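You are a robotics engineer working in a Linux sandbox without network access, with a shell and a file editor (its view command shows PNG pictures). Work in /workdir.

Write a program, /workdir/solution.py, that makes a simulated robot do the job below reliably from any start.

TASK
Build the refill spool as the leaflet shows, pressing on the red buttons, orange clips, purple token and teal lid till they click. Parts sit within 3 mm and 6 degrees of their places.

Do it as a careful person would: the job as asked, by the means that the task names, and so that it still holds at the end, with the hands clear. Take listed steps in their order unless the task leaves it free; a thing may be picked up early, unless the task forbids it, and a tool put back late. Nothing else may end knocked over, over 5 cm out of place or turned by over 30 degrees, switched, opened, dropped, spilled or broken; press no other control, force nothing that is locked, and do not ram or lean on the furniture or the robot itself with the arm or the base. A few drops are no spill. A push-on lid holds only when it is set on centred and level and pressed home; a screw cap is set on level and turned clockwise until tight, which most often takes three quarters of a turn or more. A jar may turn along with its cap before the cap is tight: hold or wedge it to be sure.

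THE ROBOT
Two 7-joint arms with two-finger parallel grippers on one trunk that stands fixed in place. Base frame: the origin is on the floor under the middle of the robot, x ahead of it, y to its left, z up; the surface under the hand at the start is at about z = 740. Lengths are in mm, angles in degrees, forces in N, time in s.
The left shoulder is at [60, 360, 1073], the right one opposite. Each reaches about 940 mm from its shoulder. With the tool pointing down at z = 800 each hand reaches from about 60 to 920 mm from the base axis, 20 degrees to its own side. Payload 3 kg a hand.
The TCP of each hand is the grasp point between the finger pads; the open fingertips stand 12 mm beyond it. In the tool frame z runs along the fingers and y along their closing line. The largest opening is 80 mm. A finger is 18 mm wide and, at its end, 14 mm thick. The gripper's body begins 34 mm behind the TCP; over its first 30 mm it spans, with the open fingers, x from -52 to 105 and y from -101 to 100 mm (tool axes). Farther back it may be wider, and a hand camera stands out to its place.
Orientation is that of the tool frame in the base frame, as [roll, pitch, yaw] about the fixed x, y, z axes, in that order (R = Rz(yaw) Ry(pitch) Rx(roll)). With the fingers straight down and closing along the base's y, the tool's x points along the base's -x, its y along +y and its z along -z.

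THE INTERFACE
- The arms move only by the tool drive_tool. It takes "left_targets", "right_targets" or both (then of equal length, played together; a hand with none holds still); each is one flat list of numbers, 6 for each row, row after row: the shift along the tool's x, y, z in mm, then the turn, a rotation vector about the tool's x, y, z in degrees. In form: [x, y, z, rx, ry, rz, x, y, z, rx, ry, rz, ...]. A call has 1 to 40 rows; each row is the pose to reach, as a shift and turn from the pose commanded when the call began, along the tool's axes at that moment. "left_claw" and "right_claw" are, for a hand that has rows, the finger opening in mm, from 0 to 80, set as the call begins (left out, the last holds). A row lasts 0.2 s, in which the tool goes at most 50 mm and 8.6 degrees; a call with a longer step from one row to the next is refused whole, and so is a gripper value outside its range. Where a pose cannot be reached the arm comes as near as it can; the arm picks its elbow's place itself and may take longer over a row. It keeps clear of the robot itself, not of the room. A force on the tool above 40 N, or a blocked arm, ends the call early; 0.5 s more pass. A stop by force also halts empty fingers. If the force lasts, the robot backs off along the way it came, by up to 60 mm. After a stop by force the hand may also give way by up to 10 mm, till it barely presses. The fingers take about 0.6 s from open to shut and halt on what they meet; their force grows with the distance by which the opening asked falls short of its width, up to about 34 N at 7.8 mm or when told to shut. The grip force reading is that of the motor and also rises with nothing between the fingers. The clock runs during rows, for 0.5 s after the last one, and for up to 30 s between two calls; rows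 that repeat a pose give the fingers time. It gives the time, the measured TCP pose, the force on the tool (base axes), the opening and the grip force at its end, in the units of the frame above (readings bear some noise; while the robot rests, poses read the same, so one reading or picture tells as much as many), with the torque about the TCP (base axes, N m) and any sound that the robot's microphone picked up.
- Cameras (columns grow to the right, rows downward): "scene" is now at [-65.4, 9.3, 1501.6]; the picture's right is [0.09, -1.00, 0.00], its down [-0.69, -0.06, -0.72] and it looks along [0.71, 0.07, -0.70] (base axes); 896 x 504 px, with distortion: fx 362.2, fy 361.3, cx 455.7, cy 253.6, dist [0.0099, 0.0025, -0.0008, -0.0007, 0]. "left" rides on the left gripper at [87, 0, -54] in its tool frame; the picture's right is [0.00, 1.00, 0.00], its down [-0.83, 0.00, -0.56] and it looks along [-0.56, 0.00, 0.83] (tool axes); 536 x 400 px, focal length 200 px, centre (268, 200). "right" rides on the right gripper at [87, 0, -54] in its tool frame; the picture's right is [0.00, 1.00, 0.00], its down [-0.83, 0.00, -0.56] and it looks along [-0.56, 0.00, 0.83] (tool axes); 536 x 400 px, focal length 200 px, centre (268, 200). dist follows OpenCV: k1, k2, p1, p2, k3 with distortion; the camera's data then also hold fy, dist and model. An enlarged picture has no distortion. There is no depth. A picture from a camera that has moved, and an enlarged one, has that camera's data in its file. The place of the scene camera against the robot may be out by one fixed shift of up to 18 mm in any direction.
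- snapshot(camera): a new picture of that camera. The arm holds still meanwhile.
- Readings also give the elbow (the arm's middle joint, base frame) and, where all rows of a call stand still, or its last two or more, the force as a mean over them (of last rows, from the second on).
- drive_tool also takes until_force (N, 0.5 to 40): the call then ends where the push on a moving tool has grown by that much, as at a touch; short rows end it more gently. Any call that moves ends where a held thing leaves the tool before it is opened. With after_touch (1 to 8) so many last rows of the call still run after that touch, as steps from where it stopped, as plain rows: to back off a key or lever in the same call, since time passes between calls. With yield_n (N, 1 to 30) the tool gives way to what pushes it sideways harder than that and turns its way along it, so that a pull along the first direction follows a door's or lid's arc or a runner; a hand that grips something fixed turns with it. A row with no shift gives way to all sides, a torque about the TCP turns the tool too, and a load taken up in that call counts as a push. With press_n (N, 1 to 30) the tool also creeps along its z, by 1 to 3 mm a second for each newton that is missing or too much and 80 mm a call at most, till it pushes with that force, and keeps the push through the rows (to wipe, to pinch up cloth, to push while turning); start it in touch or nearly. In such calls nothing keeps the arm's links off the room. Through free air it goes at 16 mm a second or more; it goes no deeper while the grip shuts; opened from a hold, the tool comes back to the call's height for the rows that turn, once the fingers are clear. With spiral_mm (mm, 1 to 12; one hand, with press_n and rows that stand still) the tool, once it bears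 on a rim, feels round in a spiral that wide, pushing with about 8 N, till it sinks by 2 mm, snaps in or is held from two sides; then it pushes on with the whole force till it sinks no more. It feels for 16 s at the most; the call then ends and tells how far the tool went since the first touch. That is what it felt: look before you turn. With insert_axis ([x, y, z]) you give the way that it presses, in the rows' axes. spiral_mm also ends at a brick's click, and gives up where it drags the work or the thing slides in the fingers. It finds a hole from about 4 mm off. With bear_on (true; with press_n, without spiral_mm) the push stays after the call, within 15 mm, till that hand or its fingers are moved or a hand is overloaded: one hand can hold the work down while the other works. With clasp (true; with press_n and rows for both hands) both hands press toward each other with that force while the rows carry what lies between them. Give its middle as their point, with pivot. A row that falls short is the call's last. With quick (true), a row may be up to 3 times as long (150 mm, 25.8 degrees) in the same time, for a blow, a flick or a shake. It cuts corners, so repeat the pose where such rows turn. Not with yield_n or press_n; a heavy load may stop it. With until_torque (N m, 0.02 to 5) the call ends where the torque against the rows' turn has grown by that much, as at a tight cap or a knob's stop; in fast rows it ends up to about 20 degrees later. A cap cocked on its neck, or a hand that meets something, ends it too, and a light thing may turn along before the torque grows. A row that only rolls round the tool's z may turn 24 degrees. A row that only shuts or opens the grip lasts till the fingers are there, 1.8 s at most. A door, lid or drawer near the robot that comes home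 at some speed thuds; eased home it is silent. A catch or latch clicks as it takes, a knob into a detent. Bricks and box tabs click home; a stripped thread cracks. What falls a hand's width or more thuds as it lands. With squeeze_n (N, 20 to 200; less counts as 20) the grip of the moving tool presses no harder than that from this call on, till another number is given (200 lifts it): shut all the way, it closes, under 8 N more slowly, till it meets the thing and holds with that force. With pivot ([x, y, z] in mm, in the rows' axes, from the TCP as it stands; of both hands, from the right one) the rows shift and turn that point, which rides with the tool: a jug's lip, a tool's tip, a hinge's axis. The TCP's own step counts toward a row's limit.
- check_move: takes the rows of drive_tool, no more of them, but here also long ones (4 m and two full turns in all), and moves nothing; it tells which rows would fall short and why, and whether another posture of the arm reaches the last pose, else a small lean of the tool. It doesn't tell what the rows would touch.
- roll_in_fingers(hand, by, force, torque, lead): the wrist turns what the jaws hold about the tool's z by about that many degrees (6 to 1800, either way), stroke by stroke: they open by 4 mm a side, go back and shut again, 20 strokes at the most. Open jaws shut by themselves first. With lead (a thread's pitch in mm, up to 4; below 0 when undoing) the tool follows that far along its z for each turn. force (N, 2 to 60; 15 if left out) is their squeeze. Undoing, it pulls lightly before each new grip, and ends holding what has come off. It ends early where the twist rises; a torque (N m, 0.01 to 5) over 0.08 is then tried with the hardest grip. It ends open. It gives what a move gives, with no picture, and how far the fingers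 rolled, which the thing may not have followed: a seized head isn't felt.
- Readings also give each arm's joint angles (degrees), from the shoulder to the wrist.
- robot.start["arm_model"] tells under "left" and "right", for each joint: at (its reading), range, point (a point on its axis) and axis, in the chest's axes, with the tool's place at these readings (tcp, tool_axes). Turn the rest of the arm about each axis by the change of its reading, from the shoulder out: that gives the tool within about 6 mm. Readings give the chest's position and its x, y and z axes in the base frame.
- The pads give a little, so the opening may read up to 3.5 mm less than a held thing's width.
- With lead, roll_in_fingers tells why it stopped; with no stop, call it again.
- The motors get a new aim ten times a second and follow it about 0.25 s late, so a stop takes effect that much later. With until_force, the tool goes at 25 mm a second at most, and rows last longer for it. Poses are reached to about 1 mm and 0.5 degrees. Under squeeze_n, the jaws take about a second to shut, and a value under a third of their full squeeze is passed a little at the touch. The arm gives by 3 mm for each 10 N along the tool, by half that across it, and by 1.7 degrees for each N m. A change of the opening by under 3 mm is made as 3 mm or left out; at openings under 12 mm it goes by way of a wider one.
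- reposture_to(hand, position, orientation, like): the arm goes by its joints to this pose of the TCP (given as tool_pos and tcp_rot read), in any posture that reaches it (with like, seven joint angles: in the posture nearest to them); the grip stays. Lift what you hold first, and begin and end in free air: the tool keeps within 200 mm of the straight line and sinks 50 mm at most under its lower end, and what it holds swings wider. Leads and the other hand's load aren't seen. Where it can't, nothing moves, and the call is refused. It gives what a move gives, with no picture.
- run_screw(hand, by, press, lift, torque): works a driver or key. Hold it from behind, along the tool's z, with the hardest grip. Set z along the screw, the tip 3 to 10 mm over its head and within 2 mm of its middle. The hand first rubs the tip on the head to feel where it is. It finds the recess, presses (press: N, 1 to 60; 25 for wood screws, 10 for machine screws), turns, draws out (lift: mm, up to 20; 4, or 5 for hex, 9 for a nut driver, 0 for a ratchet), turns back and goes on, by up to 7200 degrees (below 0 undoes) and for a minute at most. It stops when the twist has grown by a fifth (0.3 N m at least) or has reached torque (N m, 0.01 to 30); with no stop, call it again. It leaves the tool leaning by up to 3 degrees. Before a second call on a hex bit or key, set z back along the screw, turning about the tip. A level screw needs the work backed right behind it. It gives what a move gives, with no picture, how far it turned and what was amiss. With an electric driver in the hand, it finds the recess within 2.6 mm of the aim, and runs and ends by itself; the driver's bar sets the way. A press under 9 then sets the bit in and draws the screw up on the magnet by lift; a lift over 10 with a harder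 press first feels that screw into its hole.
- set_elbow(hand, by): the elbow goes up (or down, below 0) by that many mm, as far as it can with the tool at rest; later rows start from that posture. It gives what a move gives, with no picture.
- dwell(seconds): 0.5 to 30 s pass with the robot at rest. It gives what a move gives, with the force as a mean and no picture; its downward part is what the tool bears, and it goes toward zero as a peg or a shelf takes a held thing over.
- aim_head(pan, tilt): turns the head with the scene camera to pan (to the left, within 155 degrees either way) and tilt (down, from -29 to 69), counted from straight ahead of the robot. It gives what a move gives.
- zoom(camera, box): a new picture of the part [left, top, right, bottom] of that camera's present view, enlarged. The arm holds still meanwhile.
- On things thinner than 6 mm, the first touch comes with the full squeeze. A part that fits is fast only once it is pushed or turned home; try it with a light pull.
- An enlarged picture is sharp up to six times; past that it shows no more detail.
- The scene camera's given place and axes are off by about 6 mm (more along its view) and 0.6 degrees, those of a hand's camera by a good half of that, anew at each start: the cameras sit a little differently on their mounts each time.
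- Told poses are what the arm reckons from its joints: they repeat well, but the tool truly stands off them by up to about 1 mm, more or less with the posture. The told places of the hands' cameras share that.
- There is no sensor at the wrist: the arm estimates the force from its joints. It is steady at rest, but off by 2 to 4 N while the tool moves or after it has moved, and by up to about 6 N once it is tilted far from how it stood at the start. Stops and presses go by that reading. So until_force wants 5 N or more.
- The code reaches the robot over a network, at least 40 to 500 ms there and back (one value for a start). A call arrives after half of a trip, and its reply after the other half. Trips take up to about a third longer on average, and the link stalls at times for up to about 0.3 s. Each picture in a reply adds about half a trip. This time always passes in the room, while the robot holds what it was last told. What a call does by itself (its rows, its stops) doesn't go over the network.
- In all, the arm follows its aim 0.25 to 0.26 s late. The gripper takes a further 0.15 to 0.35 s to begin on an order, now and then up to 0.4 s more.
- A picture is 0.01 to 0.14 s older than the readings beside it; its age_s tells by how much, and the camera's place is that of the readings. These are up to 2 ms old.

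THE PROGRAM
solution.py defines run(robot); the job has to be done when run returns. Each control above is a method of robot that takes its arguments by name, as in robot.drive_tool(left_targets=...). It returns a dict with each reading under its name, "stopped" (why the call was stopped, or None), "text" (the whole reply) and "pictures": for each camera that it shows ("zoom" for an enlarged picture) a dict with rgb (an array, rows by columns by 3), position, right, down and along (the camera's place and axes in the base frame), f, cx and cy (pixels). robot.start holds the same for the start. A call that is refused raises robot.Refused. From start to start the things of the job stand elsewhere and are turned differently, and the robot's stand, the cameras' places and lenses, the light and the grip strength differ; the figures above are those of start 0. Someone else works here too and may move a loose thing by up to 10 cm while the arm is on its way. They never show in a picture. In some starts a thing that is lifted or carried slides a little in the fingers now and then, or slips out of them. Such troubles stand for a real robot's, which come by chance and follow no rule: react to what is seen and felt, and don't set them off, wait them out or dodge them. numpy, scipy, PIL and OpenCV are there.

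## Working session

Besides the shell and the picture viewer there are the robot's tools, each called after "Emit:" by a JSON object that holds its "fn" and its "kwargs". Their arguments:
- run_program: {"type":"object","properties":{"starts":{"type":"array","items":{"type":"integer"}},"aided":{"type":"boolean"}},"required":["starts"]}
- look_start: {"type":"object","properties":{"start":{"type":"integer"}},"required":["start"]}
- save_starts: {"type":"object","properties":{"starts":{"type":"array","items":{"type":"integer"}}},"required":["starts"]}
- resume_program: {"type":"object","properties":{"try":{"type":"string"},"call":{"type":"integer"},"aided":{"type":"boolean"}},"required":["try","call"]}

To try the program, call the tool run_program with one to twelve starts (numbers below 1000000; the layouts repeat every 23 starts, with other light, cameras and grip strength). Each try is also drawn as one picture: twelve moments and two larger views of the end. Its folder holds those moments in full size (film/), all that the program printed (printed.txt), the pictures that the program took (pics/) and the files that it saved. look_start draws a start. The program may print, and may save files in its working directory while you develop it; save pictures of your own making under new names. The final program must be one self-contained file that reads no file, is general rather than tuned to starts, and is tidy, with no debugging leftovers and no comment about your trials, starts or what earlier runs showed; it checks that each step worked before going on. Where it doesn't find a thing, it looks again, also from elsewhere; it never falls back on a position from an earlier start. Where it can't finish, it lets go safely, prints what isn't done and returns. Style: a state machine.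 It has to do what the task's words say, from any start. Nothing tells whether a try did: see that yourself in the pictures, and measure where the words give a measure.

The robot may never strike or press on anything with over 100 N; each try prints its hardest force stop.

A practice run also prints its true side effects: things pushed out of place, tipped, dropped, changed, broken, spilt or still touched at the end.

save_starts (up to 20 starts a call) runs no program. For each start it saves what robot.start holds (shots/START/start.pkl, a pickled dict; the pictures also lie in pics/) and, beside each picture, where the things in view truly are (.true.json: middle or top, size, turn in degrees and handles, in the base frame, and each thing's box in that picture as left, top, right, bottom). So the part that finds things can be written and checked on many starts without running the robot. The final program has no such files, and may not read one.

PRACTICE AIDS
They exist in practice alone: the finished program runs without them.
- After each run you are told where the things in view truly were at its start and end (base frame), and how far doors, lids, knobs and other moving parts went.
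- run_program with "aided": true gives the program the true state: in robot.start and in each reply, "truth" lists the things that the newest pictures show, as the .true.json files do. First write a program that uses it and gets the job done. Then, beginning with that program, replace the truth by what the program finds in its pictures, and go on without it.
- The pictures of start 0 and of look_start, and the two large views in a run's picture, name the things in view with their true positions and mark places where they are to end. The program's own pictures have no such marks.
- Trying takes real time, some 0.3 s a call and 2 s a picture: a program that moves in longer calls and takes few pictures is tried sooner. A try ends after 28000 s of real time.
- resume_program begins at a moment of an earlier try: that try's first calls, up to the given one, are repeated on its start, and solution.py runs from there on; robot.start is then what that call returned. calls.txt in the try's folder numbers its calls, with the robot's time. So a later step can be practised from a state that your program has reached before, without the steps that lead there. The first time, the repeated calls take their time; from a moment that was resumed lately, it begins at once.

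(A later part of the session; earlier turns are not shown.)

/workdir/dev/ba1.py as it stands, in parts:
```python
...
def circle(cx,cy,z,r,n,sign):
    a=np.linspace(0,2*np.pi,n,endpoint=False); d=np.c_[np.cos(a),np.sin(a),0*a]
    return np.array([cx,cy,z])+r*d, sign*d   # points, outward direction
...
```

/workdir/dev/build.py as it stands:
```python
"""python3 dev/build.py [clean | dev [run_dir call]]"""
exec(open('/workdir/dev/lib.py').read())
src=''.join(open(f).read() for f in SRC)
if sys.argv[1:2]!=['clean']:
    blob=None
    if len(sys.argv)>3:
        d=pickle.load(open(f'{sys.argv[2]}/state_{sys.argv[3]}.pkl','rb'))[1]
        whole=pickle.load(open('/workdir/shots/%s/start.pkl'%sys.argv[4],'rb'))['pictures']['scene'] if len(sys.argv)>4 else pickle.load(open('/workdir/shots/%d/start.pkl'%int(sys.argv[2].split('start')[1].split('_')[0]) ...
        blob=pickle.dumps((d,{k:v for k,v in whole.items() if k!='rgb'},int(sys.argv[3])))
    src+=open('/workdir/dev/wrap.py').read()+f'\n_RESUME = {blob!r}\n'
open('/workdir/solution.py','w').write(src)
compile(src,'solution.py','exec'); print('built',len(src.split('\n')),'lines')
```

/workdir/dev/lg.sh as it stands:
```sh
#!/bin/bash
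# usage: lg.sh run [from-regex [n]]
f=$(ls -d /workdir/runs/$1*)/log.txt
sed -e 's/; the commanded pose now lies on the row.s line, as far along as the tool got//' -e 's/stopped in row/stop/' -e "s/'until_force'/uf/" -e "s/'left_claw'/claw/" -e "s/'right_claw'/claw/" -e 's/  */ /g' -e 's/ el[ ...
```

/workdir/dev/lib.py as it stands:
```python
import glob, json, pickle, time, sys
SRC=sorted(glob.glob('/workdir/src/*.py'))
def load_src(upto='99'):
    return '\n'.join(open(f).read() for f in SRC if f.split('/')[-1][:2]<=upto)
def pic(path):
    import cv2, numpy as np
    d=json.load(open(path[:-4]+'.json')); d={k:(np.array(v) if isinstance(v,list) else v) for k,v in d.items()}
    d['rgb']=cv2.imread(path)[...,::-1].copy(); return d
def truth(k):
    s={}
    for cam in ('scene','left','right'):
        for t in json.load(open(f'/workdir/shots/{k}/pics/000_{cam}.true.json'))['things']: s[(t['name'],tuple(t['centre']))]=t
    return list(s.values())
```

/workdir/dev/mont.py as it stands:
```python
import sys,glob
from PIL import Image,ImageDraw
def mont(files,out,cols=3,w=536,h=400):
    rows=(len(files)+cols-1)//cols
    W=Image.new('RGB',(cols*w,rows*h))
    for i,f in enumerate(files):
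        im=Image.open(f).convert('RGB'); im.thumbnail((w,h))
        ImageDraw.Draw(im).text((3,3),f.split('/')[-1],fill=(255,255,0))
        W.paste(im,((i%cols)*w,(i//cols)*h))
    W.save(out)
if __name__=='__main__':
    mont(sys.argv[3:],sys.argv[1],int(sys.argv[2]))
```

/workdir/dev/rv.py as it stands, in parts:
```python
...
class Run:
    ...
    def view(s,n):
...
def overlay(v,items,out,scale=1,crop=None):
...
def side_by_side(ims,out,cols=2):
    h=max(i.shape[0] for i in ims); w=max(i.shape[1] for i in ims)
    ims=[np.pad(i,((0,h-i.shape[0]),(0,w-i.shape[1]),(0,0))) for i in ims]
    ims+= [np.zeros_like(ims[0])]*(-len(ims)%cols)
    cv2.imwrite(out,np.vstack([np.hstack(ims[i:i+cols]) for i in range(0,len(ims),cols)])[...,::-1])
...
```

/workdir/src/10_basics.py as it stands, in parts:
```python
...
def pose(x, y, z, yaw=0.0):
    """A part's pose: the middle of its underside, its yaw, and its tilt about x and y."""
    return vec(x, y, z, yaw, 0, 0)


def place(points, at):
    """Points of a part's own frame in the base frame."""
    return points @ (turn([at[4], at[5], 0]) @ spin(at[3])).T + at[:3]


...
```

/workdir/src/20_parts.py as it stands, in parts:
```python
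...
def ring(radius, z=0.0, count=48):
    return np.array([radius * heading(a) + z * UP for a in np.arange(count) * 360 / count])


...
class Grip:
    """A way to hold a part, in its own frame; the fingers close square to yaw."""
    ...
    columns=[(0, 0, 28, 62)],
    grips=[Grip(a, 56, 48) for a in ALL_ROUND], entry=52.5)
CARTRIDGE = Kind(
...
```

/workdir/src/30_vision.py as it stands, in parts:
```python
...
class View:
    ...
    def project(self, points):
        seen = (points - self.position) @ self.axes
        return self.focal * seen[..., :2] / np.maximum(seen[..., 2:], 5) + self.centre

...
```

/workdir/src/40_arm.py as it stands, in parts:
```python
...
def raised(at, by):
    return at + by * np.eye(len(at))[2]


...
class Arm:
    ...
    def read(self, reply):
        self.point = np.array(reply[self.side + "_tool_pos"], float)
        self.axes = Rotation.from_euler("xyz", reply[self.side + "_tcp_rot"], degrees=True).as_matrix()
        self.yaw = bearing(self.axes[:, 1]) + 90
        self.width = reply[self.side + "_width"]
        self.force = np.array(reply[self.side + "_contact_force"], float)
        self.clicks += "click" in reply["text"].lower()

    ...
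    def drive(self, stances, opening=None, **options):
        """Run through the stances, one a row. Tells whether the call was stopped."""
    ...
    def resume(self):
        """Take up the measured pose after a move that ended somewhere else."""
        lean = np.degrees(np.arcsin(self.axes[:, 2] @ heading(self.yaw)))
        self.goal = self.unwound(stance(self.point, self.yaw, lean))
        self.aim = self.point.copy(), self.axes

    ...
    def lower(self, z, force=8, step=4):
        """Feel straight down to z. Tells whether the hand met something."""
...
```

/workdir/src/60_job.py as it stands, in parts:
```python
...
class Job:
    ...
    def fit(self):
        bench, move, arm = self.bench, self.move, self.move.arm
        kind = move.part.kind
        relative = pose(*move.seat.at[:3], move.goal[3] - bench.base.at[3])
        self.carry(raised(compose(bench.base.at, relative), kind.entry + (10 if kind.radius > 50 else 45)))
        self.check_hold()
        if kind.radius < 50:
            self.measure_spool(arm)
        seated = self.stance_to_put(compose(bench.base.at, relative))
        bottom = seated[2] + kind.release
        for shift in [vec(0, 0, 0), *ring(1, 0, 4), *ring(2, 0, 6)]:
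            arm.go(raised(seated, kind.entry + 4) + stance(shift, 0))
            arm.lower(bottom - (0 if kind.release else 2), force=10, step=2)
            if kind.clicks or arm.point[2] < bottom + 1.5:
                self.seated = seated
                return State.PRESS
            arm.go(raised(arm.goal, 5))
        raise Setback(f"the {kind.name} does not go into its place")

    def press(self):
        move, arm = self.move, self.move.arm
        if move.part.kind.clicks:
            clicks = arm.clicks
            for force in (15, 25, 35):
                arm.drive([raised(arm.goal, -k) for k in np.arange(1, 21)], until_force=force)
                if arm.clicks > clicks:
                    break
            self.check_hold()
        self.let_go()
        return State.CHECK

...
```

```bash
cd /workdir && grep "calibrate\|feel_table" runs/010_start0/log.txt | cut -c1-150; grep "refine: hub\|refine: ref\|refine: col" runs/010_start0/log.txt | cut -c1-130 | sed 's/  */ /g' | head -12; grep -v "claw\| n[1-5]  \[" runs/010_start0/log.txt > /tmp/l.txt;  dev/lg.sh 010 "fit.*lock button" 400 | grep -v "claw\|^ #[0-9]* t[0-9]* . n[0-9]* \[\|== survey\|== plan\|== check" | head -90
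```

```text
  calibrate: [ 13.48  -2.14 -11.7   -0.02  -0.09   0.11] q0.76 [array([800.15,  94.67, 740.  , -65.82]), array([ 772.44, -140.96,  740.  ,  280.86])] 
  feel_table: 739.70 
  calibrate: [ 87.94  -0.32 -57.28  -0.06  -0.12   0.18] q0.99 [array([796.44,  92.78, 739.7 , -65.76])] 
  calibrate: [ 81.1    1.98 -44.73   0.23  -0.27   0.27] q0.78 [array([ 768.24, -143.13,  739.7 ,  280.6 ])] 
  calibrate: [  9.59  -2.45 -10.32  -0.09  -0.01   0.2 ] q0.76 [array([796.44,  92.78, 739.7 , -65.76]), array([ 768.24, -143.13,  739.7 ,  280.6 ])] 
 refine: hub stave q0.58 [636.34 253.98 739.96 -94.62 -0. -0. ] d [-0.18 0.53 0.26 2.06 0. 0. ] 
 refine: hub stave q0.60 [ 688.01 28.43 846.73 -154.05 -0.14 -0.17] d [0.57 0.4 0.13 1.83 0. 0. ] 
 refine: hub stave q0.81 [658.24 312.51 739.99 -89.33 0. -0. ] d [-0.28 0.28 0.29 -0.24 0. 0. ] 
 refine: hub stave q0.65 [741.08 10.85 846.9 -66.21 -0.05 -0.13] d [-0.31 0.11 0.2 -0.53 0. 0. ] 
 refine: hub stave q0.83 [726.25 248.05 739.82 -69.97 -0. -0. ] d [0.31 0.29 0.12 0.82 0. 0. ] 
 refine: hub stave q0.58 [761.17 61.95 846.28 24.14 0.27 0.12] d [-0.33 0.1 -0.03 -0.16 0. 0. ] 
 refine: hub stave q0.77 [689.65 402.65 739.9 -73.83 -0. 0. ] d [-0.33 0.25 0.2 -0.3 0. 0. ] 
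 refine: hub stave q0.57 [709.06 82.16 846.33 115.37 -0.31 -0.04] d [ 0. -0.22 0.03 0.3 0. 0. ] 
 refine: refill coil q0.66 [875.94 329.86 739.54 -1.4 0. 0. ] d [-0.3 0.35 -0.16 0.44 0. 0. ] 
 refine: refill coil q0.52 [725.91 46.2 799.65 24.84 -0.1 0.2 ] d [-0.23 0.03 -0.03 0.38 0. 0. ] 
 refine: collar flange q0.72 [ 767.55 -142.86 739.86 -79.51 0. -0. ] d [-0.34 0.05 0.16 -0.11 0. 0. ] 
 refine: collar flange q0.72 [725.09 44.86 812.31 -65.48 0.06 -0.13] d [-0.25 -0.15 0.11 -0.08 0. 0. ] 
== fit #227 t354 lock button
 refine: lock button q0.75 [709.75 81.96 846.61 -20.6 -0.05 -0.13] d [ 0.12 -0.19 -0.19 0. 0. 0. ] 
 locate: spool q0.60 [725.78 45.78 739.7 -65.04] d [ 0.35 -0.23 0. 0.48] 
 #233 t361 l n7 {uf: 10} [708.9 82.3 815.1] yaw114.9 F [ 0.5 -1.1 1. ] w 13.9 stop 7 (left hand): FORCE
 #234 t362 l n5 {uf: 10} [708.9 82.3 815. ] yaw114.9 F [ 0.7 -0.5 0.5] w 13.9 stop 4 (left hand): FORCE
== press #234 t362 lock button
 #235 t364 l n20 {uf: 15} [708.9 82.4 814.9] yaw114.9 F [ 1. -1.2 0.7] w 13.9 stop 9 (left hand): FORCE
 #236 t369 l n20 {uf: 25} [708.6 82.7 809. ] yaw114.9 F [-1.3 -0.1 2.1] w 13.9 heard: snap stop 18 (left hand): FORCE
 #237 t373 l n20 {uf: 35} [708.8 82.7 809. ] yaw114.9 F [-4.2 0.2 3.2] w 13.9 stop 18 (left hand): FORCE
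 refine: lock button q0.77 [708.97 82.43 793.76 -20.1 -0.09 -0.04] d [ 0.16 -0.31 -0.24 0. 0. 0. ] 
 locate: spool q0.63 [725.33 45.99 739.7 -65.1 ] d [-0.45 0.21 0. -0.06] 
 locate: spool q0.66 [725.93 46.07 739.7 -65.25] d [ 0.61 0.08 0. -0.15] 
 plan: State.PICK lock button [621.92 -55.33 739.7 0. ] right grip(225,0,0) lean 0 -> [689.04 29.14 793.7 -20.1 ] seat=True cost 4.9 
== pick #246 t382 lock button
 locate: lock button q1.00 [621. -55.32 739.7 0. ] d [-0.92 0.01 0. 0. ] 
 #251 t392 r n7 {uf: 8} [620.9 -54.7 754.6] yaw-134.8 F [-0.3 -0.3 0.3] w 31.0 
 refine: lock button q0.77 [620.38 -54.74 739.61 -0. -0. -0. ] d [-0.24 0.21 -0.09 0. 0. 0. ] 
== fit #253 t393 lock button
 refine: lock button q0.79 [689.27 29.6 846.97 -20.2 -0.18 0.14] d [-0.05 0.18 -0.23 0. 0. 0. ] 
 locate: spool q0.68 [725.42 46.21 739.7 -65.3 ] d [ 0.1 0.22 0. -0.2 ] 
 #259 t400 r n8 {uf: 10} [689.6 30. 809.7] yaw-155.0 F [-2.4 -1.4 4.9] w 13.9 
== press #259 t400 lock button
 #260 t402 r n20 {uf: 15} [689.6 30.1 809.6] yaw-155.0 F [-0.3 0.5 0.5] w 13.9 stop 8 (right hand): FORCE
 #261 t406 r n20 {uf: 25} [689.6 30.1 809.5] yaw-154.9 F [0.4 0.5 2. ] w 13.9 stop 14 (right hand): FORCE
 #262 t410 r n20 {uf: 35} [689.6 29.9 808.2] yaw-155.0 F [-4.1 -1.5 4. ] w 13.9 heard: snap stop 20 (right hand): FORCE
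 refine: lock button q0.78 [689.46 29.97 793.41 -20.2 -0.01 -0.22] d [0.14 0.2 0.11 0. 0. 0. ] 
 locate: spool q0.72 [725.48 45.89 739.7 -65.18] d [ 0.06 -0.32 0. 0.11] 
 locate: spool q0.65 [726.32 46.01 739.7 -65.1 ] d [0.84 0.12 0. 0.09] 
 plan: State.PICK lock button [591.48 0.16 739.7 -0. ] left grip(45,0,0) lean 0 -> [742.27 9.58 793.7 69.82] seat=True cost 5.4 
== pick #271 t420 lock button
 locate: lock button q1.00 [590.46 -0.15 739.7 -0. ] d [-1.01 -0.32 0. 0. ] 
 #276 t429 l n7 {uf: 8} [590. -0.6 753.9] yaw44.8 F [ 0.5 -1.1 0. ] w 31.0 
 refine: lock button q0.57 [590.17 -0.45 739.59 -0. 0. -0. ] d [-0.29 -0.3 -0.11 0. 0. 0. ] 
== fit #278 t430 lock button
 refine: lock button q0.77 [742.39 8.3 847.28 69.6 -0.1 -0.26] d [ 0.49 -0.56 -0.21 0. 0. 0. ] 
 locate: spool q0.73 [725.76 45.93 739.7 -64.92] d [0.28 0.04 0. 0.26] 
 #284 t438 l n8 {uf: 10} [742.7 8.6 814.4] yaw114.9 F [-0.6 -0.5 1. ] w 14.2 stop 7 (left hand): FORCE
 #285 t440 l n5 {uf: 10} [742.7 8.6 814.5] yaw114.9 F [ 0.1 -0.9 0.5] w 14.2 stop 5 (left hand): FORCE
== press #285 t440 lock button
 #286 t442 l n20 {uf: 15} [742.8 8.6 814.3] yaw114.9 F [ 0.1 -1.3 0.9] w 14.2 stop 9 (left hand): FORCE
 #287 t447 l n20 {uf: 25} [744. 5.9 809. ] yaw114.8 F [ 1.1 -1.5 -0.2] w 14.2 stop 20 (left hand): FORCE
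 #288 t452 l n20 {uf: 35} [744.5 4.5 806.4] yaw114.7 F [ 2. -2.5 2.5] w 14.2 stop 20 (left hand): FORCE
 refine: lock button q0.07 [746.03 4.18 792.21 69.9 -0.66 -0.96] d [ 1.56 -0.74 0.02 0. 0. 0. ] 
 locate: spool q0.63 [724.82 45.59 739.7 -64.98] d [-0.94 -0.34 0. -0.06] 
 locate: spool q0.64 [725.35 45.82 739.7 -65.22] d [ 0.53 0.23 0. -0.23] 
 plan: State.PICK lock button [591.14 60.76 739.7 0. ] left grip(150,0,0) lean 0 -> [761.07 62.51 793.7 55.02] seat=True cost 6.5 
== pick #297 t461 lock button
 locate: lock button q1.00 [589.98 60.44 739.7 0. ] d [-1.16 -0.32 0. 0. ] 
 #302 t470 l n7 {uf: 8} [590.7 59.9 754.4] yaw150.1 F [-1.3 0.4 -0.2] w 31.3 
 refine: lock button q0.77 [590.51 60.24 739.57 -0. -0. 0. ] d [ 0.57 -0.13 -0.13 0. 0. 0. ] 
== fit #304 t472 lock button
 refine: lock button q0.77 [761.48 62.12 845.89 54.9 0.04 -0.31] d [ 0.68 0.45 -0.21 0. 0. 0. ] 
 locate: spool q0.62 [724.94 45.55 739.7 -65.08] d [ 0.11 -0.05 0. -0.09] 
 #310 t480 l n8 {uf: 10} [762.4 62.6 814.4] yaw-155.0 F [-1. -0.9 0. ] w 14.2 stop 8 (left hand): FORCE
 #311 t481 l n5 {uf: 10} [762.3 62.6 814.4] yaw-155.0 F [-1.4 -0.7 0.3] w 14.2 stop 4 (left hand): FORCE
== press #311 t481 lock button
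 #312 t484 l n20 {uf: 15} [762.4 62.6 814.3] yaw-155.0 F [-1.4 -0.2 0. ] w 14.2 stop 9 (left hand): FORCE
 #313 t487 l n20 {uf: 25} [762.7 62.7 813.9] yaw-155.0 F [-1.6 0.6 2.3] w 14.2 stop 14 (left hand): FORCE
 #314 t492 l n20 {uf: 35} [762.3 63.2 808.1] yaw-155.0 F [-8.7 4.8 23.8] w 14.2 heard: snap
 refine: lock button q0.38 [762.11 63.24 793.5 54.9 -0.02 -0.67] d [0.52 0.48 0.01 0. 0. 0. ] 
 locate: spool q0.68 [725.09 45.87 739.7 -65.13] d [ 0.16 0.32 0. -0.05] 
 locate: spool q0.66 [725.65 45.84 739.7 -65.27] d [ 0.55 -0.03 0. -0.14] 
 plan: State.PICK drier sleeve [699.13 506.52 739.7 0. ] left grip(150,0,0) lean 0 -> [725.09 45.87 752.7 -5.13] seat=True cost 2.3 
== pick #323 t502 drier sleeve
 locate: drier sleeve q0.95 [697.42 505.71 739.7 0. ] d [-1.71 -0.81 0. 0. ] 
 #327 t510 l n8 {uf: 8} [697.8 505.9 799.7] yaw150.2 F [-0.2 -0.5 -0.7] w 71.9 
 refine: drier sleeve q0.79 [697.19 505.67 739.57 -0. 0. 0. ] d [-0.07 0.22 -0.13 0. 0. 0. ] 
== fit #329 t512 drier sleeve
 refine: drier sleeve q0.66 [724.97 45.09 849.58 -5.3 -0.09 -0.3 ] d [ 0.51 -0.34 -0.22 0. 0. 0. ] 
 locate: spool q0.77 [725.12 45.46 739.7 -65.14] d [ 0.03 -0.41 0. -0.01] 
 #335 t526 l n30 {uf: 10} [725.1 45.7 818.3] yaw144.6 F [-0.5 -0.8 1.1] w 54.8 stop 30 (left hand): FORCE
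 #336 t527 l n4 {uf: 10} [725.1 45.5 818.3] yaw144.6 F [ 0. -0.4 -0.2] w 54.8 stop 4 (left hand): FORCE
 #339 t536 l n30 {uf: 10} [725.8 45.8 818.2] yaw144.6 F [ 0.9 -0.5 1.3] w 54.8 stop 29 (left hand): FORCE
 #340 t537 l n4 {uf: 10} [725.7 45.8 818.2] yaw144.6 F [ 0.8 -0.4 1. ] w 54.8 stop 4 (left hand): FORCE
 #343 t546 l n30 {uf: 10} [725.1 46.8 818.2] yaw144.6 F [ 0. -0.9 -0.4] w 54.8 stop 30 (left hand): FORCE
 #344 t548 l n4 {uf: 10} [725.1 46.7 818.2] yaw144.6 F [-0.1 -0.9 0.2] w 54.8 stop 4 (left hand): FORCE
 #347 t556 l n30 {uf: 10} [724.5 44.8 818.3] yaw144.6 F [ 0.4 -1.5 0.6] w 54.8 stop 30 (left hand): FORCE
 #348 t558 l n4 {uf: 10} [724.2 45.3 818.3] yaw144.6 F [-0.2 -1.3 -0.9] w 54.8 stop 4 (left hand): FORCE
 #351 t566 l n30 {uf: 10} [725.1 44.3 818.2] yaw144.6 F [ 0. -1.1 0.9] w 54.8 stop 30 (left hand): FORCE
 #352 t568 l n4 {uf: 10} [725. 44.3 818.2] yaw144.6 F [ 0. -1.2 0.5] w 54.8 stop 4 (left hand): FORCE
 #355 t572 l n30 {uf: 10} [727. 45.4 861.7] yaw144.6 F [-0.2 -1.8 -1.4] w 54.8 stop 7 (left hand): FORCE
 #356 t578 l n26 {uf: 10} [727. 45.6 818.3] yaw144.6 F [-0.9 -0.6 0.2] w 54.8 stop 26 (left hand): FORCE
 #357 t579 l n4 {uf: 10} [726.9 45.5 818.3] yaw144.6 F [-0.9 -0.9 0.4] w 54.8 stop 4 (left hand): FORCE
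 #360 t588 l n30 {uf: 10} [726.7 47. 818.1] yaw144.6 F [0.1 0.2 0.6] w 54.8 stop 30 (left hand): FORCE
 #361 t590 l n4 {uf: 10} [726.7 46.9 818.1] yaw144.6 F [-0.6 -0.4 0.6] w 54.8 stop 4 (left hand): FORCE
 #364 t598 l n30 {uf: 10} [724.5 46.9 818.2] yaw144.6 F [-0.1 -0.7 0.1] w 54.8 stop 30 (left hand): FORCE
 #365 t600 l n4 {uf: 10} [724.4 46.9 818.2] yaw144.6 F [-0.8 -0.8 0.2] w 54.8 stop 4 (left hand): FORCE
 #368 t608 l n30 {uf: 10} [723.5 46.3 818.2] yaw144.6 F [ 0. -1.6 0.3] w 54.8 stop 30 (left hand): FORCE
 #369 t610 l n4 {uf: 10} [723.5 46.2 818.2] yaw144.6 F [-1.7 -1.1 0.4] w 54.8 stop 4 (left hand): FORCE
 #372 t619 l n30 {uf: 10} [724.4 44.3 818.2] yaw144.6 F [0.3 0.8 1.1] w 54.8 stop 30 (left hand): FORCE
```

```bash
cd /workdir && python3 - <<'EOF'
exec(open('/workdir/dev/rv.py').read())
R=Run('010'); r=R.rec[236][2]; print({k:v for k,v in r.items() if not k.startswith(('left','right'))})
p='src/20_parts.py'; s=open(p).read()
s=s.replace("[Grip(a, 56, 48) for","[Grip(a, 56, 55) for")
open(p,'w').write(s)
p='src/60_job.py'; s=open(p).read()
s=s.replace("""            arm.lower(bottom - (0 if kind.release else 2), force=10, step=2)
""","""            if kind.clicks:
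                arm.drive([arm.goal], press_n=12, spiral_mm=3)
                arm.resume()
            else:
                arm.lower(bottom - (0 if kind.release else 2), force=10, step=2)
""")
s=s.replace("""                arm.drive([raised(arm.goal, -k) for k in np.arange(1, 21)], until_force=force)
                if arm.clicks > clicks:
                    break
""","""                if arm.clicks > clicks:
                    break
                arm.drive([raised(arm.goal, -k) for k in np.arange(1, 21)], until_force=force)
""").replace("for force in (15, 25, 35):","for force in (20, 28, 36):")
open(p,'w').write(s)
p='src/40_arm.py'; s=open(p).read()
s=s.replace('"click" in reply["text"].lower()','"heard: snap" in reply["text"]')
open(p,'w').write(s)
EOF
grep -n "^== survey" runs/010_start0/log.txt | tail -6;  sed -i 's/\[:200\])/[:330])/' dev/wrap.py; sed -i 's/cut -c1-170/cut -c1-${W:-170}/' dev/lg.sh
```

```text
{'stopped': "stopped in row 18 (left hand): the force on the tool changed by as much as was asked; the commanded pose now lies on the row's line, as far along as the tool got", 'text': "t: 368.7\nleft_tool_pos: [708.6, 82.7, 809.0]\nleft_tcp_rot: [179.8, -0.1, 114.9]\nleft_contact_force: [-1.3, -0.1, 2.1]\nleft_ft_torque: [0.06, 0.08, 0.1]\nleft_width: 13.9\nleft_gripper_force: 33.8\nleft_joint angles: [12.6, 47.9, 12.8, 87.7, -13.5, 45.9, -34.4]\nleft_elbow: [337.2, 278.9, 1224.8]\nright_tool_pos: [381.2, -549.4, 1000.5]\nright_tcp_rot: [179.9, -0.2, -180.0]\nright_contact_force: [-0.6, 1.6, -0.3]\nright_ft_torque: [-0.22, 0.01, -0.05]\nright_width: 68.1\nright_gripper_force: 0.0\nright_joint angles: [-7.2, -27.3, -23.9, 155.3, -13.9, 51.0, -19.8]\nright_elbow: [-20.9, -384.0, 1388.0]\nleft joints allow a turn about the tool's z of: [190.0, -180.0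]\nchest position: [-0.3, 0.0, 1072.9]\nchest axes: [[1.0, 0.0, 0.0001], [0.0, 1.0, 0.0], [-0.0001, 0.0, 1.0]]\nhead pan, tilt: [5.4, 44.2]\nheard: snap\nstopped in row 18 (left hand): the force on the tool changed by as much as was asked; the commanded pose now lies on the row's line, as far along as the tool got", 't': 368.7, 'chest position': [-0.3, 0.0, 1072.9], 'chest axes': [[1.0, 0.0, 0.0001], [0.0, 1.0, 0.0], [-0.0001, 0.0, 1.0]], 'head pan, tilt': [5.4, 44.2], 'heard': 'snap', 'stopped in row 18 (left hand)': "the force on the tool changed by as much as was asked; the commanded pose now lies on the row's line, as far along as the tool got", 'pictures': {}}
339:== survey #195 t309 refill coil
378:== survey #217 t339 collar flange
422:== survey #243 t378 lock button
465:== survey #268 t415 lock button
509:== survey #294 t457 lock button
553:== survey #320 t498 lock button
```

```bash
cd /workdir && sed -i 's/"heard: snap" in reply\["text"\]/"snap" in reply.get("heard", "")/' src/40_arm.py && python3 dev/build.py dev runs/010_start0 217
```

```text
built 1363 lines
```

Emit:
{"fn": "resume_program", "kwargs": {"try": "010_start0", "call": 217}}

```text
start 0: the program ran to its end; ended at 623 s after 170 calls; force stops 0; side effects: spool gel is still touched; picture: runs/011_start0/film.png
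truly, at the start (base frame, mm): post flange middle [796.0, 93.0, 771.0], turned -66.0 degrees; hub stave middle [725.0, 250.0, 763.0], turned -71.0 degrees; hub stave middle [658.0, 315.0, 763.0], turned -89.0 degrees; hub stave middle [637.0, 256.0, 763.0], turned -97.0 degrees; hub stave middle [689.0, 406.0, 763.0], turned -74.0 degrees; refill coil middle [877.0, 329.0, 762.0], turned -92.0 degrees; collar flange middle [768.0, -144.0, 748.0], turned -79.0 degrees; drier sleeve middle [697.0, 506.0, 771.0], turned -104.0 degrees; silica gel cartridge middle [753.0, 347.0, 766.0], turned -80.0 degrees; lock button middle [629.0, 82.0, 746.0], turned -85.0 degrees; lock button middle [582.0, 109.0, 746.0], turned -96.0 degrees; lock button middle [621.0, -56.0, 746.0], turned -130.0 degrees; lock button middle [639.0, 2.0, 746.0], turned -60.0 degrees; vented lid middle [910.0, -300.0, 746.0], turned -74.0 degrees; strand clip middle [603.0, -215.0, 746.0], turned -81.0 degrees; strand clip middle [608.0, -255.0, 746.0], turned -99.0 degrees
truly, at the end (base frame, mm): post flange middle [720.0, 48.0, 771.0], turned -63.0 degrees; hub stave middle [753.0, 66.0, 767.0], turned 27.0 degrees; hub stave middle [737.0, 16.0, 767.0], turned -64.0 degrees; hub stave middle [687.0, 32.0, 767.0], turned -153.0 degrees; hub stave middle [703.0, 82.0, 767.0], turned 117.0 degrees; refill coil middle [720.0, 49.0, 766.0], turned -62.0 degrees; collar flange middle [720.0, 47.0, 798.0], turned -63.0 degrees; drier sleeve middle [720.0, 47.0, 785.0], turned -102.0 degrees; silica gel cartridge middle [721.0, 47.0, 805.0], turned -78.0 degrees; lock button middle [756.0, 67.0, 801.0], turned -29.0 degrees; lock button middle [702.0, 84.0, 801.0], turned -115.0 degrees;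 lock button middle [684.0, 30.0, 801.0], turned -145.0 degrees; lock button middle [738.0, 13.0, 801.0], turned 13.0 degrees; vented lid middle [910.0, -300.0, 746.0], turned -74.0 degrees; strand clip middle [603.0, -215.0, 746.0], turned -81.0 degrees; strand clip middle [608.0, -255.0, 746.0], turned -99.0 degrees
Setback: the silica gel cartridge does not go into its place
Not done: silica gel cartridge, vented lid, purple token, strand clip, strand clip
```

```bash
cd /workdir && W=300 dev/lg.sh 011 "fit.*lock button" 400 | grep -v "claw\|^ #[0-9]* t[0-9]* . n[0-9]* \[\|== \|plan:\|locate: lock\|uf: 8" | head -64
```

```text
 refine: lock button q0.72 [709.42 81.59 846.46 -20.6 0.12 -0.27] d [ 0.46 -0.79 -0.14 0. 0. 0. ] 
 locate: spool q0.62 [725.65 45.8 739.7 -65.04] d [ 0.23 -0.21 0. 0.48] 
 #233 t363 l n1 {'press_n': 12, 'spiral_mm': 3} [708.7 82.3 809.4] yaw115.1 F [ 0.1 -0.6 1.4] w 14.2 the left tool went since the first touch: [-0.4, 1.0, -5.6] stop 1 (left hand): it sank and bears again, or is held from two sides; the commanded pose is now the measured one
 #234 t366 l n20 {uf: 20} [709. 82.6 809.4] yaw115.1 F [-0.2 -1.3 0.2] w 14.2 stop 11 (left hand): FORCE
 #235 t370 l n20 {uf: 28} [709.2 81.8 806.2] yaw115.2 F [-0.3 0.1 2. ] w 14.2 heard: snap stop 18 (left hand): FORCE
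 refine: lock button q0.42 [710.2 80.08 791.86 -20. -0.13 0.05] d [ 1.22 -2.13 0.16 0. 0. 0. ] 
 locate: spool q0.65 [726.31 46.32 739.7 -65.7 ] d [ 0.66 0.52 0. -0.66] 
 locate: spool q0.65 [726.93 46.32 739.7 -65.96] d [ 0.62 0. 0. -0.26] 
 refine: lock button q0.77 [620.69 -54.55 739.72 0. 0. 0. ] d [0.31 0.46 0.02 0. 0. 0. ] 
 refine: lock button q0.79 [689.48 30.57 845.95 -20.5 -0.23 -0.22] d [ 0.66 0.53 -0.05 0. 0. 0. ] 
 locate: spool q0.61 [725.99 46.3 739.7 -66.03] d [-0.32 -0.02 0. -0.33] 
 #257 t400 r n1 {'press_n': 12, 'spiral_mm': 3} [688.2 29.1 809.3] yaw-155.9 F [-1.6 -0.3 1.3] w 14.2 the right tool went since the first touch: [-0.4, -0.9, -4.7] stop 1 (right hand): it sank and bears again, or is held from two sides; the commanded pose is now the measured one
 #258 t403 r n20 {uf: 20} [688.2 29.5 809.3] yaw-155.9 F [-1.6 0.3 -1.2] w 14.2 stop 11 (right hand): FORCE
 #259 t407 r n20 {uf: 28} [689.5 29.9 805.5] yaw-156.0 F [-3.5 -0.4 2.5] w 14.2 heard: snap stop 19 (right hand): FORCE
 refine: lock button q0.37 [692.11 31.28 791.15 -21. -0.18 -0.08] d [2.32 1.22 0.05 0. 0. 0. ] 
 locate: spool q0.74 [725.36 45.6 739.7 -65.19] d [-0.63 -0.7 0. 0.84] 
 locate: spool q0.65 [726.01 45.86 739.7 -65.11] d [0.65 0.26 0. 0.09] 
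 refine: lock button q0.50 [589.87 -0.31 739.62 0. 0. 0. ] d [-0.24 -0.29 -0.08 0. 0. 0. ] 
 refine: lock button q0.78 [742.43 7.85 846.99 69.5 0.13 -0.05] d [ 0.53 -0.68 -0.21 0. 0. 0. ] 
 locate: spool q0.75 [725.39 45.47 739.7 -64.98] d [ 0.03 -0.13 0. 0.21] 
 #281 t435 l n1 {'press_n': 12, 'spiral_mm': 3} [741.7 9.9 809.3] yaw114.6 F [-2.4 -0.5 1.8] w 14.2 the left tool went since the first touch: [-0.4, 0.8, -5.4] stop 1 (left hand): it sank and bears again, or is held from two sides; the commanded pose is now the measured one
 #282 t438 l n20 {uf: 20} [741.7 9.7 809.3] yaw114.6 F [-0.2 -1.1 0.1] w 14.2 stop 12 (left hand): FORCE
 #283 t443 l n20 {uf: 28} [742. 9.2 806.2] yaw114.6 F [-1.2 -0.9 2.4] w 14.2 heard: snap stop 19 (left hand): FORCE
 refine: lock button q0.31 [743.38 6.62 791.85 69.9 -0.34 -0.7 ] d [ 1.22 -2.39 0.05 0. 0. 0. ] 
 locate: spool q0.65 [724.68 45.22 739.7 -65.23] d [-0.71 -0.25 0. -0.25] 
 locate: spool q0.64 [725.14 45.54 739.7 -65.46] d [ 0.45 0.32 0. -0.23] 
 refine: lock button q0.78 [590.33 60.88 739.48 0. 0. 0. ] d [ 0.22 0.13 -0.22 0. 0. 0. ] 
 refine: lock button q0.77 [761.18 61.64 847.13 54.7 0.13 -0.05] d [ 0.26 0.25 -0.27 0. 0. 0. ] 
 locate: spool q0.77 [724.84 45.07 739.7 -65.34] d [ 0.16 -0.16 0. -0.1 ] 
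 #305 t473 l n1 {'press_n': 12, 'spiral_mm': 3} [757.9 62.4 810.1] yaw-155.3 F [-2.3 1.2 1. ] w 13.9 the left tool went since the first touch: [-3.9, 0.2, 0.1] stop 1 (left hand): it sank and bears again, or is held from two sides; the commanded pose is now the measured one
 #306 t476 l n20 {uf: 20} [757.6 62.6 808.8] yaw-155.3 F [-0.1 -0.6 0.9] w 13.9 heard: snap stop 13 (left hand): FORCE
 refine: lock button q0.38 [757.16 62.64 794.09 54.7 0.12 -0.5 ] d [-0.47 0.06 -0.01 0. 0. 0. ] 
 locate: spool q0.71 [719.9 48.21 739.7 -62.65] d [-4.95 3.14 0. 2.68] 
 locate: spool q0.62 [720.41 48.47 739.7 -62.75] d [ 0.51 0.26 0. -0.1 ] 
 locate: drier sleeve q0.98 [696.93 505.62 739.7 0. ] d [-2.25 -0.92 0. 0. ] 
 refine: drier sleeve q0.82 [696.88 505.64 739.73 0. 0. 0. ] d [-0.04 0.06 0.03 0. 0. 0. ] 
 refine: drier sleeve q0.79 [720.3 47.13 850.9 -2.4 -0.22 0.02] d [ 0.11 -0.2 -0.2 0. 0. 0. ] 
 locate: spool q0.75 [719.79 48.19 739.7 -62.62] d [-0.1 -0.02 0. 0.03] 
 #327 t508 l n30 {uf: 10} [721.3 47.7 820.6] yaw147.6 F [-1.9 -0.1 4. ] w 54.2 
 locate: spool q0.77 [720.15 48.73 739.7 -62.45] d [0.35 0.55 0. 0.17] 
 locate: spool q0.64 [721.19 48.76 739.7 -62.6 ] d [ 1.05 0.03 0. -0.16] 
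 locate: silica gel cartridge q0.87 [752.48 347.37 739.7 0. ] d [-6.41 -2.68 0. 0. ] 
 refine: silica gel cartridge q0.70 [752.89 346.79 739.58 -0. 0. 0. ] d [ 0.11 -0.76 -0.12 0. 0. 0. ] 
 refine: silica gel cartridge q0.58 [719.91 48.27 859.77 -2.2 0.05 -0.09] d [ 0.04 -0.42 -0.13 0. 0. 0. ] 
 locate: spool q0.79 [720.3 48.48 739.7 -62.5 ] d [ 0.16 -0.26 0. -0.05] 
 #347 t536 l n24 {uf: 10} [720.4 48.4 857.1] yaw117.5 F [ 0. -1.2 -0.7] w 12.8 stop 12 (left hand): FORCE
 #348 t539 l n15 {uf: 10} [722. 48.2 834.7] yaw117.5 F [-1.7 -0.3 7.9] w 12.8 
 #351 t546 l n23 {uf: 10} [721.2 48.1 834.4] yaw117.5 F [ 0.7 -0.6 -0.8] w 12.8 stop 23 (left hand): FORCE
 #352 t548 l n4 {uf: 10} [721.5 47.9 833.6] yaw117.5 F [-0.9 0.5 8.8] w 12.8 
 #355 t555 l n23 {uf: 10} [720.6 49.2 833.4] yaw117.5 F [-0.7 -2.1 -0.2] w 12.8 stop 23 (left hand): FORCE
 #356 t556 l n3 {uf: 10} [720.6 49.1 833.3] yaw117.5 F [-1.9 -0.6 8. ] w 12.8 
 #359 t564 l n23 {uf: 10} [719.9 48.1 833.3] yaw117.5 F [-0.5 -0.3 -0.3] w 12.8 stop 23 (left hand): FORCE
 #360 t565 l n3 {uf: 10} [719.7 48.5 833.1] yaw117.5 F [-0.2 0.3 7.1] w 12.8 
 #363 t572 l n23 {uf: 10} [720.8 47.4 833.2] yaw118.0 F [-0.8 -0.8 0. ] w 12.5 stop 22 (left hand): FORCE
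 #364 t573 l n3 {uf: 10} [720.9 47.3 833.2] yaw118.0 F [-1.5 0.6 7.9] w 12.5 
 #367 t580 l n23 {uf: 10} [722.9 48.4 833. ] yaw118.0 F [ 0.4 -0.8 0. ] w 12.5 stop 23 (left hand): FORCE
 #368 t582 l n3 {uf: 10} [722.8 48.2 832.9] yaw118.0 F [ 0.8 -0.6 6.9] w 12.5 
 #371 t589 l n23 {uf: 10} [722. 49.7 832.9] yaw118.0 F [-1. -1.1 0.7] w 12.5 stop 23 (left hand): FORCE
 #372 t590 l n3 {uf: 10} [722. 49.8 832.8] yaw118.0 F [-0.4 -2.1 6.8] w 12.5 
 #375 t597 l n23 {uf: 10} [719.9 49.8 832.7] yaw117.7 F [-0.8 -3.2 5.9] w 12.5 
 #378 t605 l n23 {uf: 10} [719.3 48.1 832.4] yaw117.7 F [ 2.7 -0.2 1.1] w 12.5 stop 23 (left hand): FORCE
 #379 t606 l n3 {uf: 10} [718.9 49. 832.1] yaw117.7 F [-1.1 0.5 7.2] w 12.5 
 #382 t613 l n24 {uf: 10} [719.4 46.9 832.5] yaw117.6 F [-0.8 0.9 6.8] w 12.8 
 #385 t621 l n24 {uf: 10} [721. 46.9 832.1] yaw117.7 F [-0.8 0.6 1.2] w 12.8 stop 24 (left hand): FORCE
```

```bash
cd /workdir; dev/lg.sh 011 "#385" 8; cat > /tmp/a.py <<'EOF'
exec(open('/workdir/dev/rv.py').read())
R=Run('011'); ims=[]
ns=[n for n in R.files if n>316 and R.rec[n][1]['camera']!='scene']; print(ns)
for n in ns: ims.append(overlay(R.view(n),[],None))
side_by_side(ims[:9],'pics/a.png',3)
EOF
python3 /tmp/a.py; ls runs/011_start0/film
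```

```text
 #385 t621 l n24 {uf: 10} [721. 46.9 832.1] yaw117.7 F [-0.8 0.6 1.2] w 12.8 stop 24 (left hand): FORCE
 #386 t622 l n3 {uf: 10} [721.1 46.8 832. ] yaw117.7 F [-3.2 1.9 8.1] w 12.8 
 #387 t623 l n2 [720.9 46.8 832.4] yaw117.7 F [-0.4 0. 0.1] w 12.8 
 SETBACK the silica gel cartridge does not go into its place
== recover #387 t623 silica gel cartridge
== give_up #387 t623 silica gel cartridge
END t 623.1 cpu 8.345849929
[317, 321, 324, 325, 332, 337, 341, 344, 345]
00_0s.png
01_28s.png
02_60s.png
03_90s.png
04_114s.png
05_147s.png
06_198s.png
07_252s.png
08_317s.png
09_393s.png
10_517s.png
11_623s.png
```

View /workdir/pics/a.png

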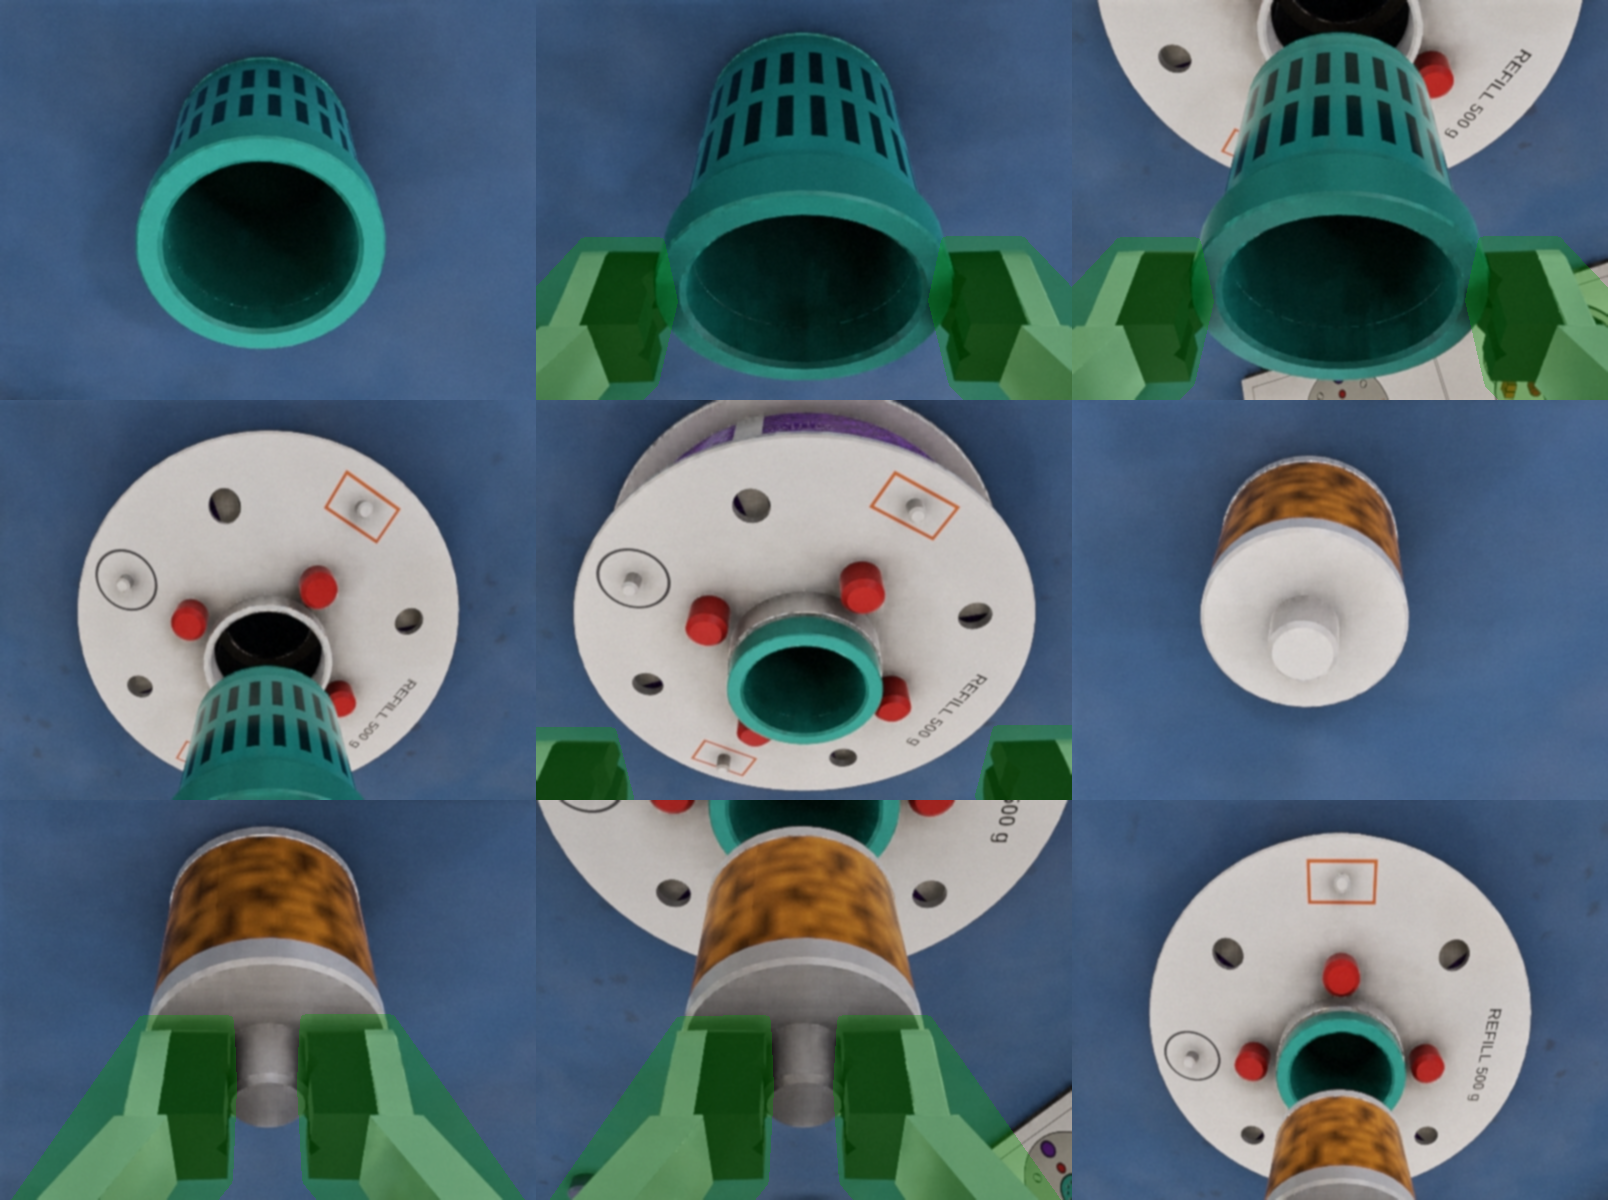

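```bash
cd /workdir && ls runs/00[1-6]*/pics | head -70 | tr '\n' ' '; cat > /tmp/a.py <<'EOF'
exec(open('/workdir/dev/rv.py').read())
R=Run('011'); ims=[]
for n in (317,332):
    im=R.view(n).rgb; ims.append(cv2.resize((255*(im/255)**0.35).astype(np.uint8),None,fx=1.4,fy=1.4))
side_by_side(ims,'pics/a.png',2)
EOF
python3 /tmp/a.py
```

```text
runs/001_start0/pics: 000_left.json 000_left.png 000_right.json 000_right.png 000_scene.json 000_scene.png 001_zoom.json 001_zoom.png 002_zoom.json 002_zoom.png 003_zoom.json 003_zoom.png 004_zoom.json 004_zoom.png 005_zoom.json 005_zoom.png 006_zoom.json 006_zoom.png 007_zoom.json 007_zoom.png 008_zoom.json 008_zoom.png 009_zoom.json 009_zoom.png 010_zoom.json 010_zoom.png 011_zoom.json 011_zoom.png 012_zoom.json 012_zoom.png  runs/003_start0/pics: 000_left.json 000_left.png 000_right.json 000_right.png 000_scene.json 000_scene.png 007_left.json 007_left.png 011_zoom.json 011_zoom.png 012_zoom.json 012_zoom.png 014_zoom.json 014_zoom.png 017_zoom.json 017_zoom.png 018_zoom.json 018_zoom.png 019_zoom.json 019_zoom.png 022_zoom.json 022_zoom.png 023_zoom.json 023_zoom.png 025_zoom.json 025_zoom.png 026_zoom.json 026_zoom.png 029_zoom.json 029_zoom.png 031_zoom.json 031_zoom.png 032_zoom.json 032_zoom.png 034_zoom.json 034_zoom.png 037_zoom.json 
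```

View /workdir/pics/a.png

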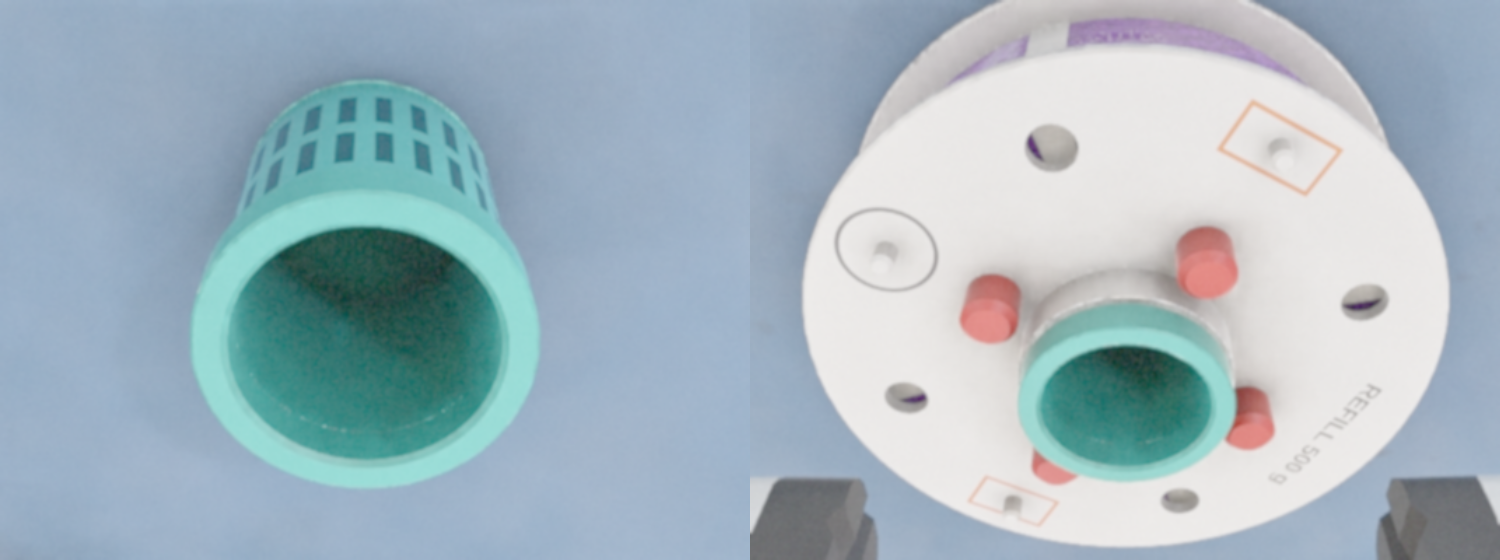

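```bash
cd /workdir && cat > /tmp/a.py <<'EOF'
exec(open('/workdir/dev/rv.py').read())
R=Run('011'); v=R.view(317); at=pose(696.93,505.62,739.7)
im=(255*(cv2.GaussianBlur(v.rgb,(0,0),1.5)/255*2.5).clip(0,1)**0.5).astype(np.uint8); k=2; im=cv2.resize(im,None,fx=k,fy=k)
for z,c in ((3,(255,0,0)),(14,(255,255,0)),(24.5,(255,0,255)),(52,(255,255,255))):
    for p in v.project(place(ring(22,z,40),at)): cv2.circle(im,tuple(((p+.5)*k).astype(int)),2,c,-1)
cv2.imwrite('pics/a.png',im[100:750,200:850,::-1])
EOF
python3 /tmp/a.py; python3 dev/mont.py pics/m1.png 6 $(ls runs/003_start0/pics/*zoom.png | head -24) ; python3 -c "
import cv2; im=cv2.imread('/workdir/pics/m1.png'); print(im.shape); cv2.imwrite('/workdir/pics/m1.png',cv2.resize(im,None,fx=1400/im.shape[1],fy=1400/im.shape[1],interpolation=cv2.INTER_AREA))"
```

```text
(1200, 3216, 3)
```

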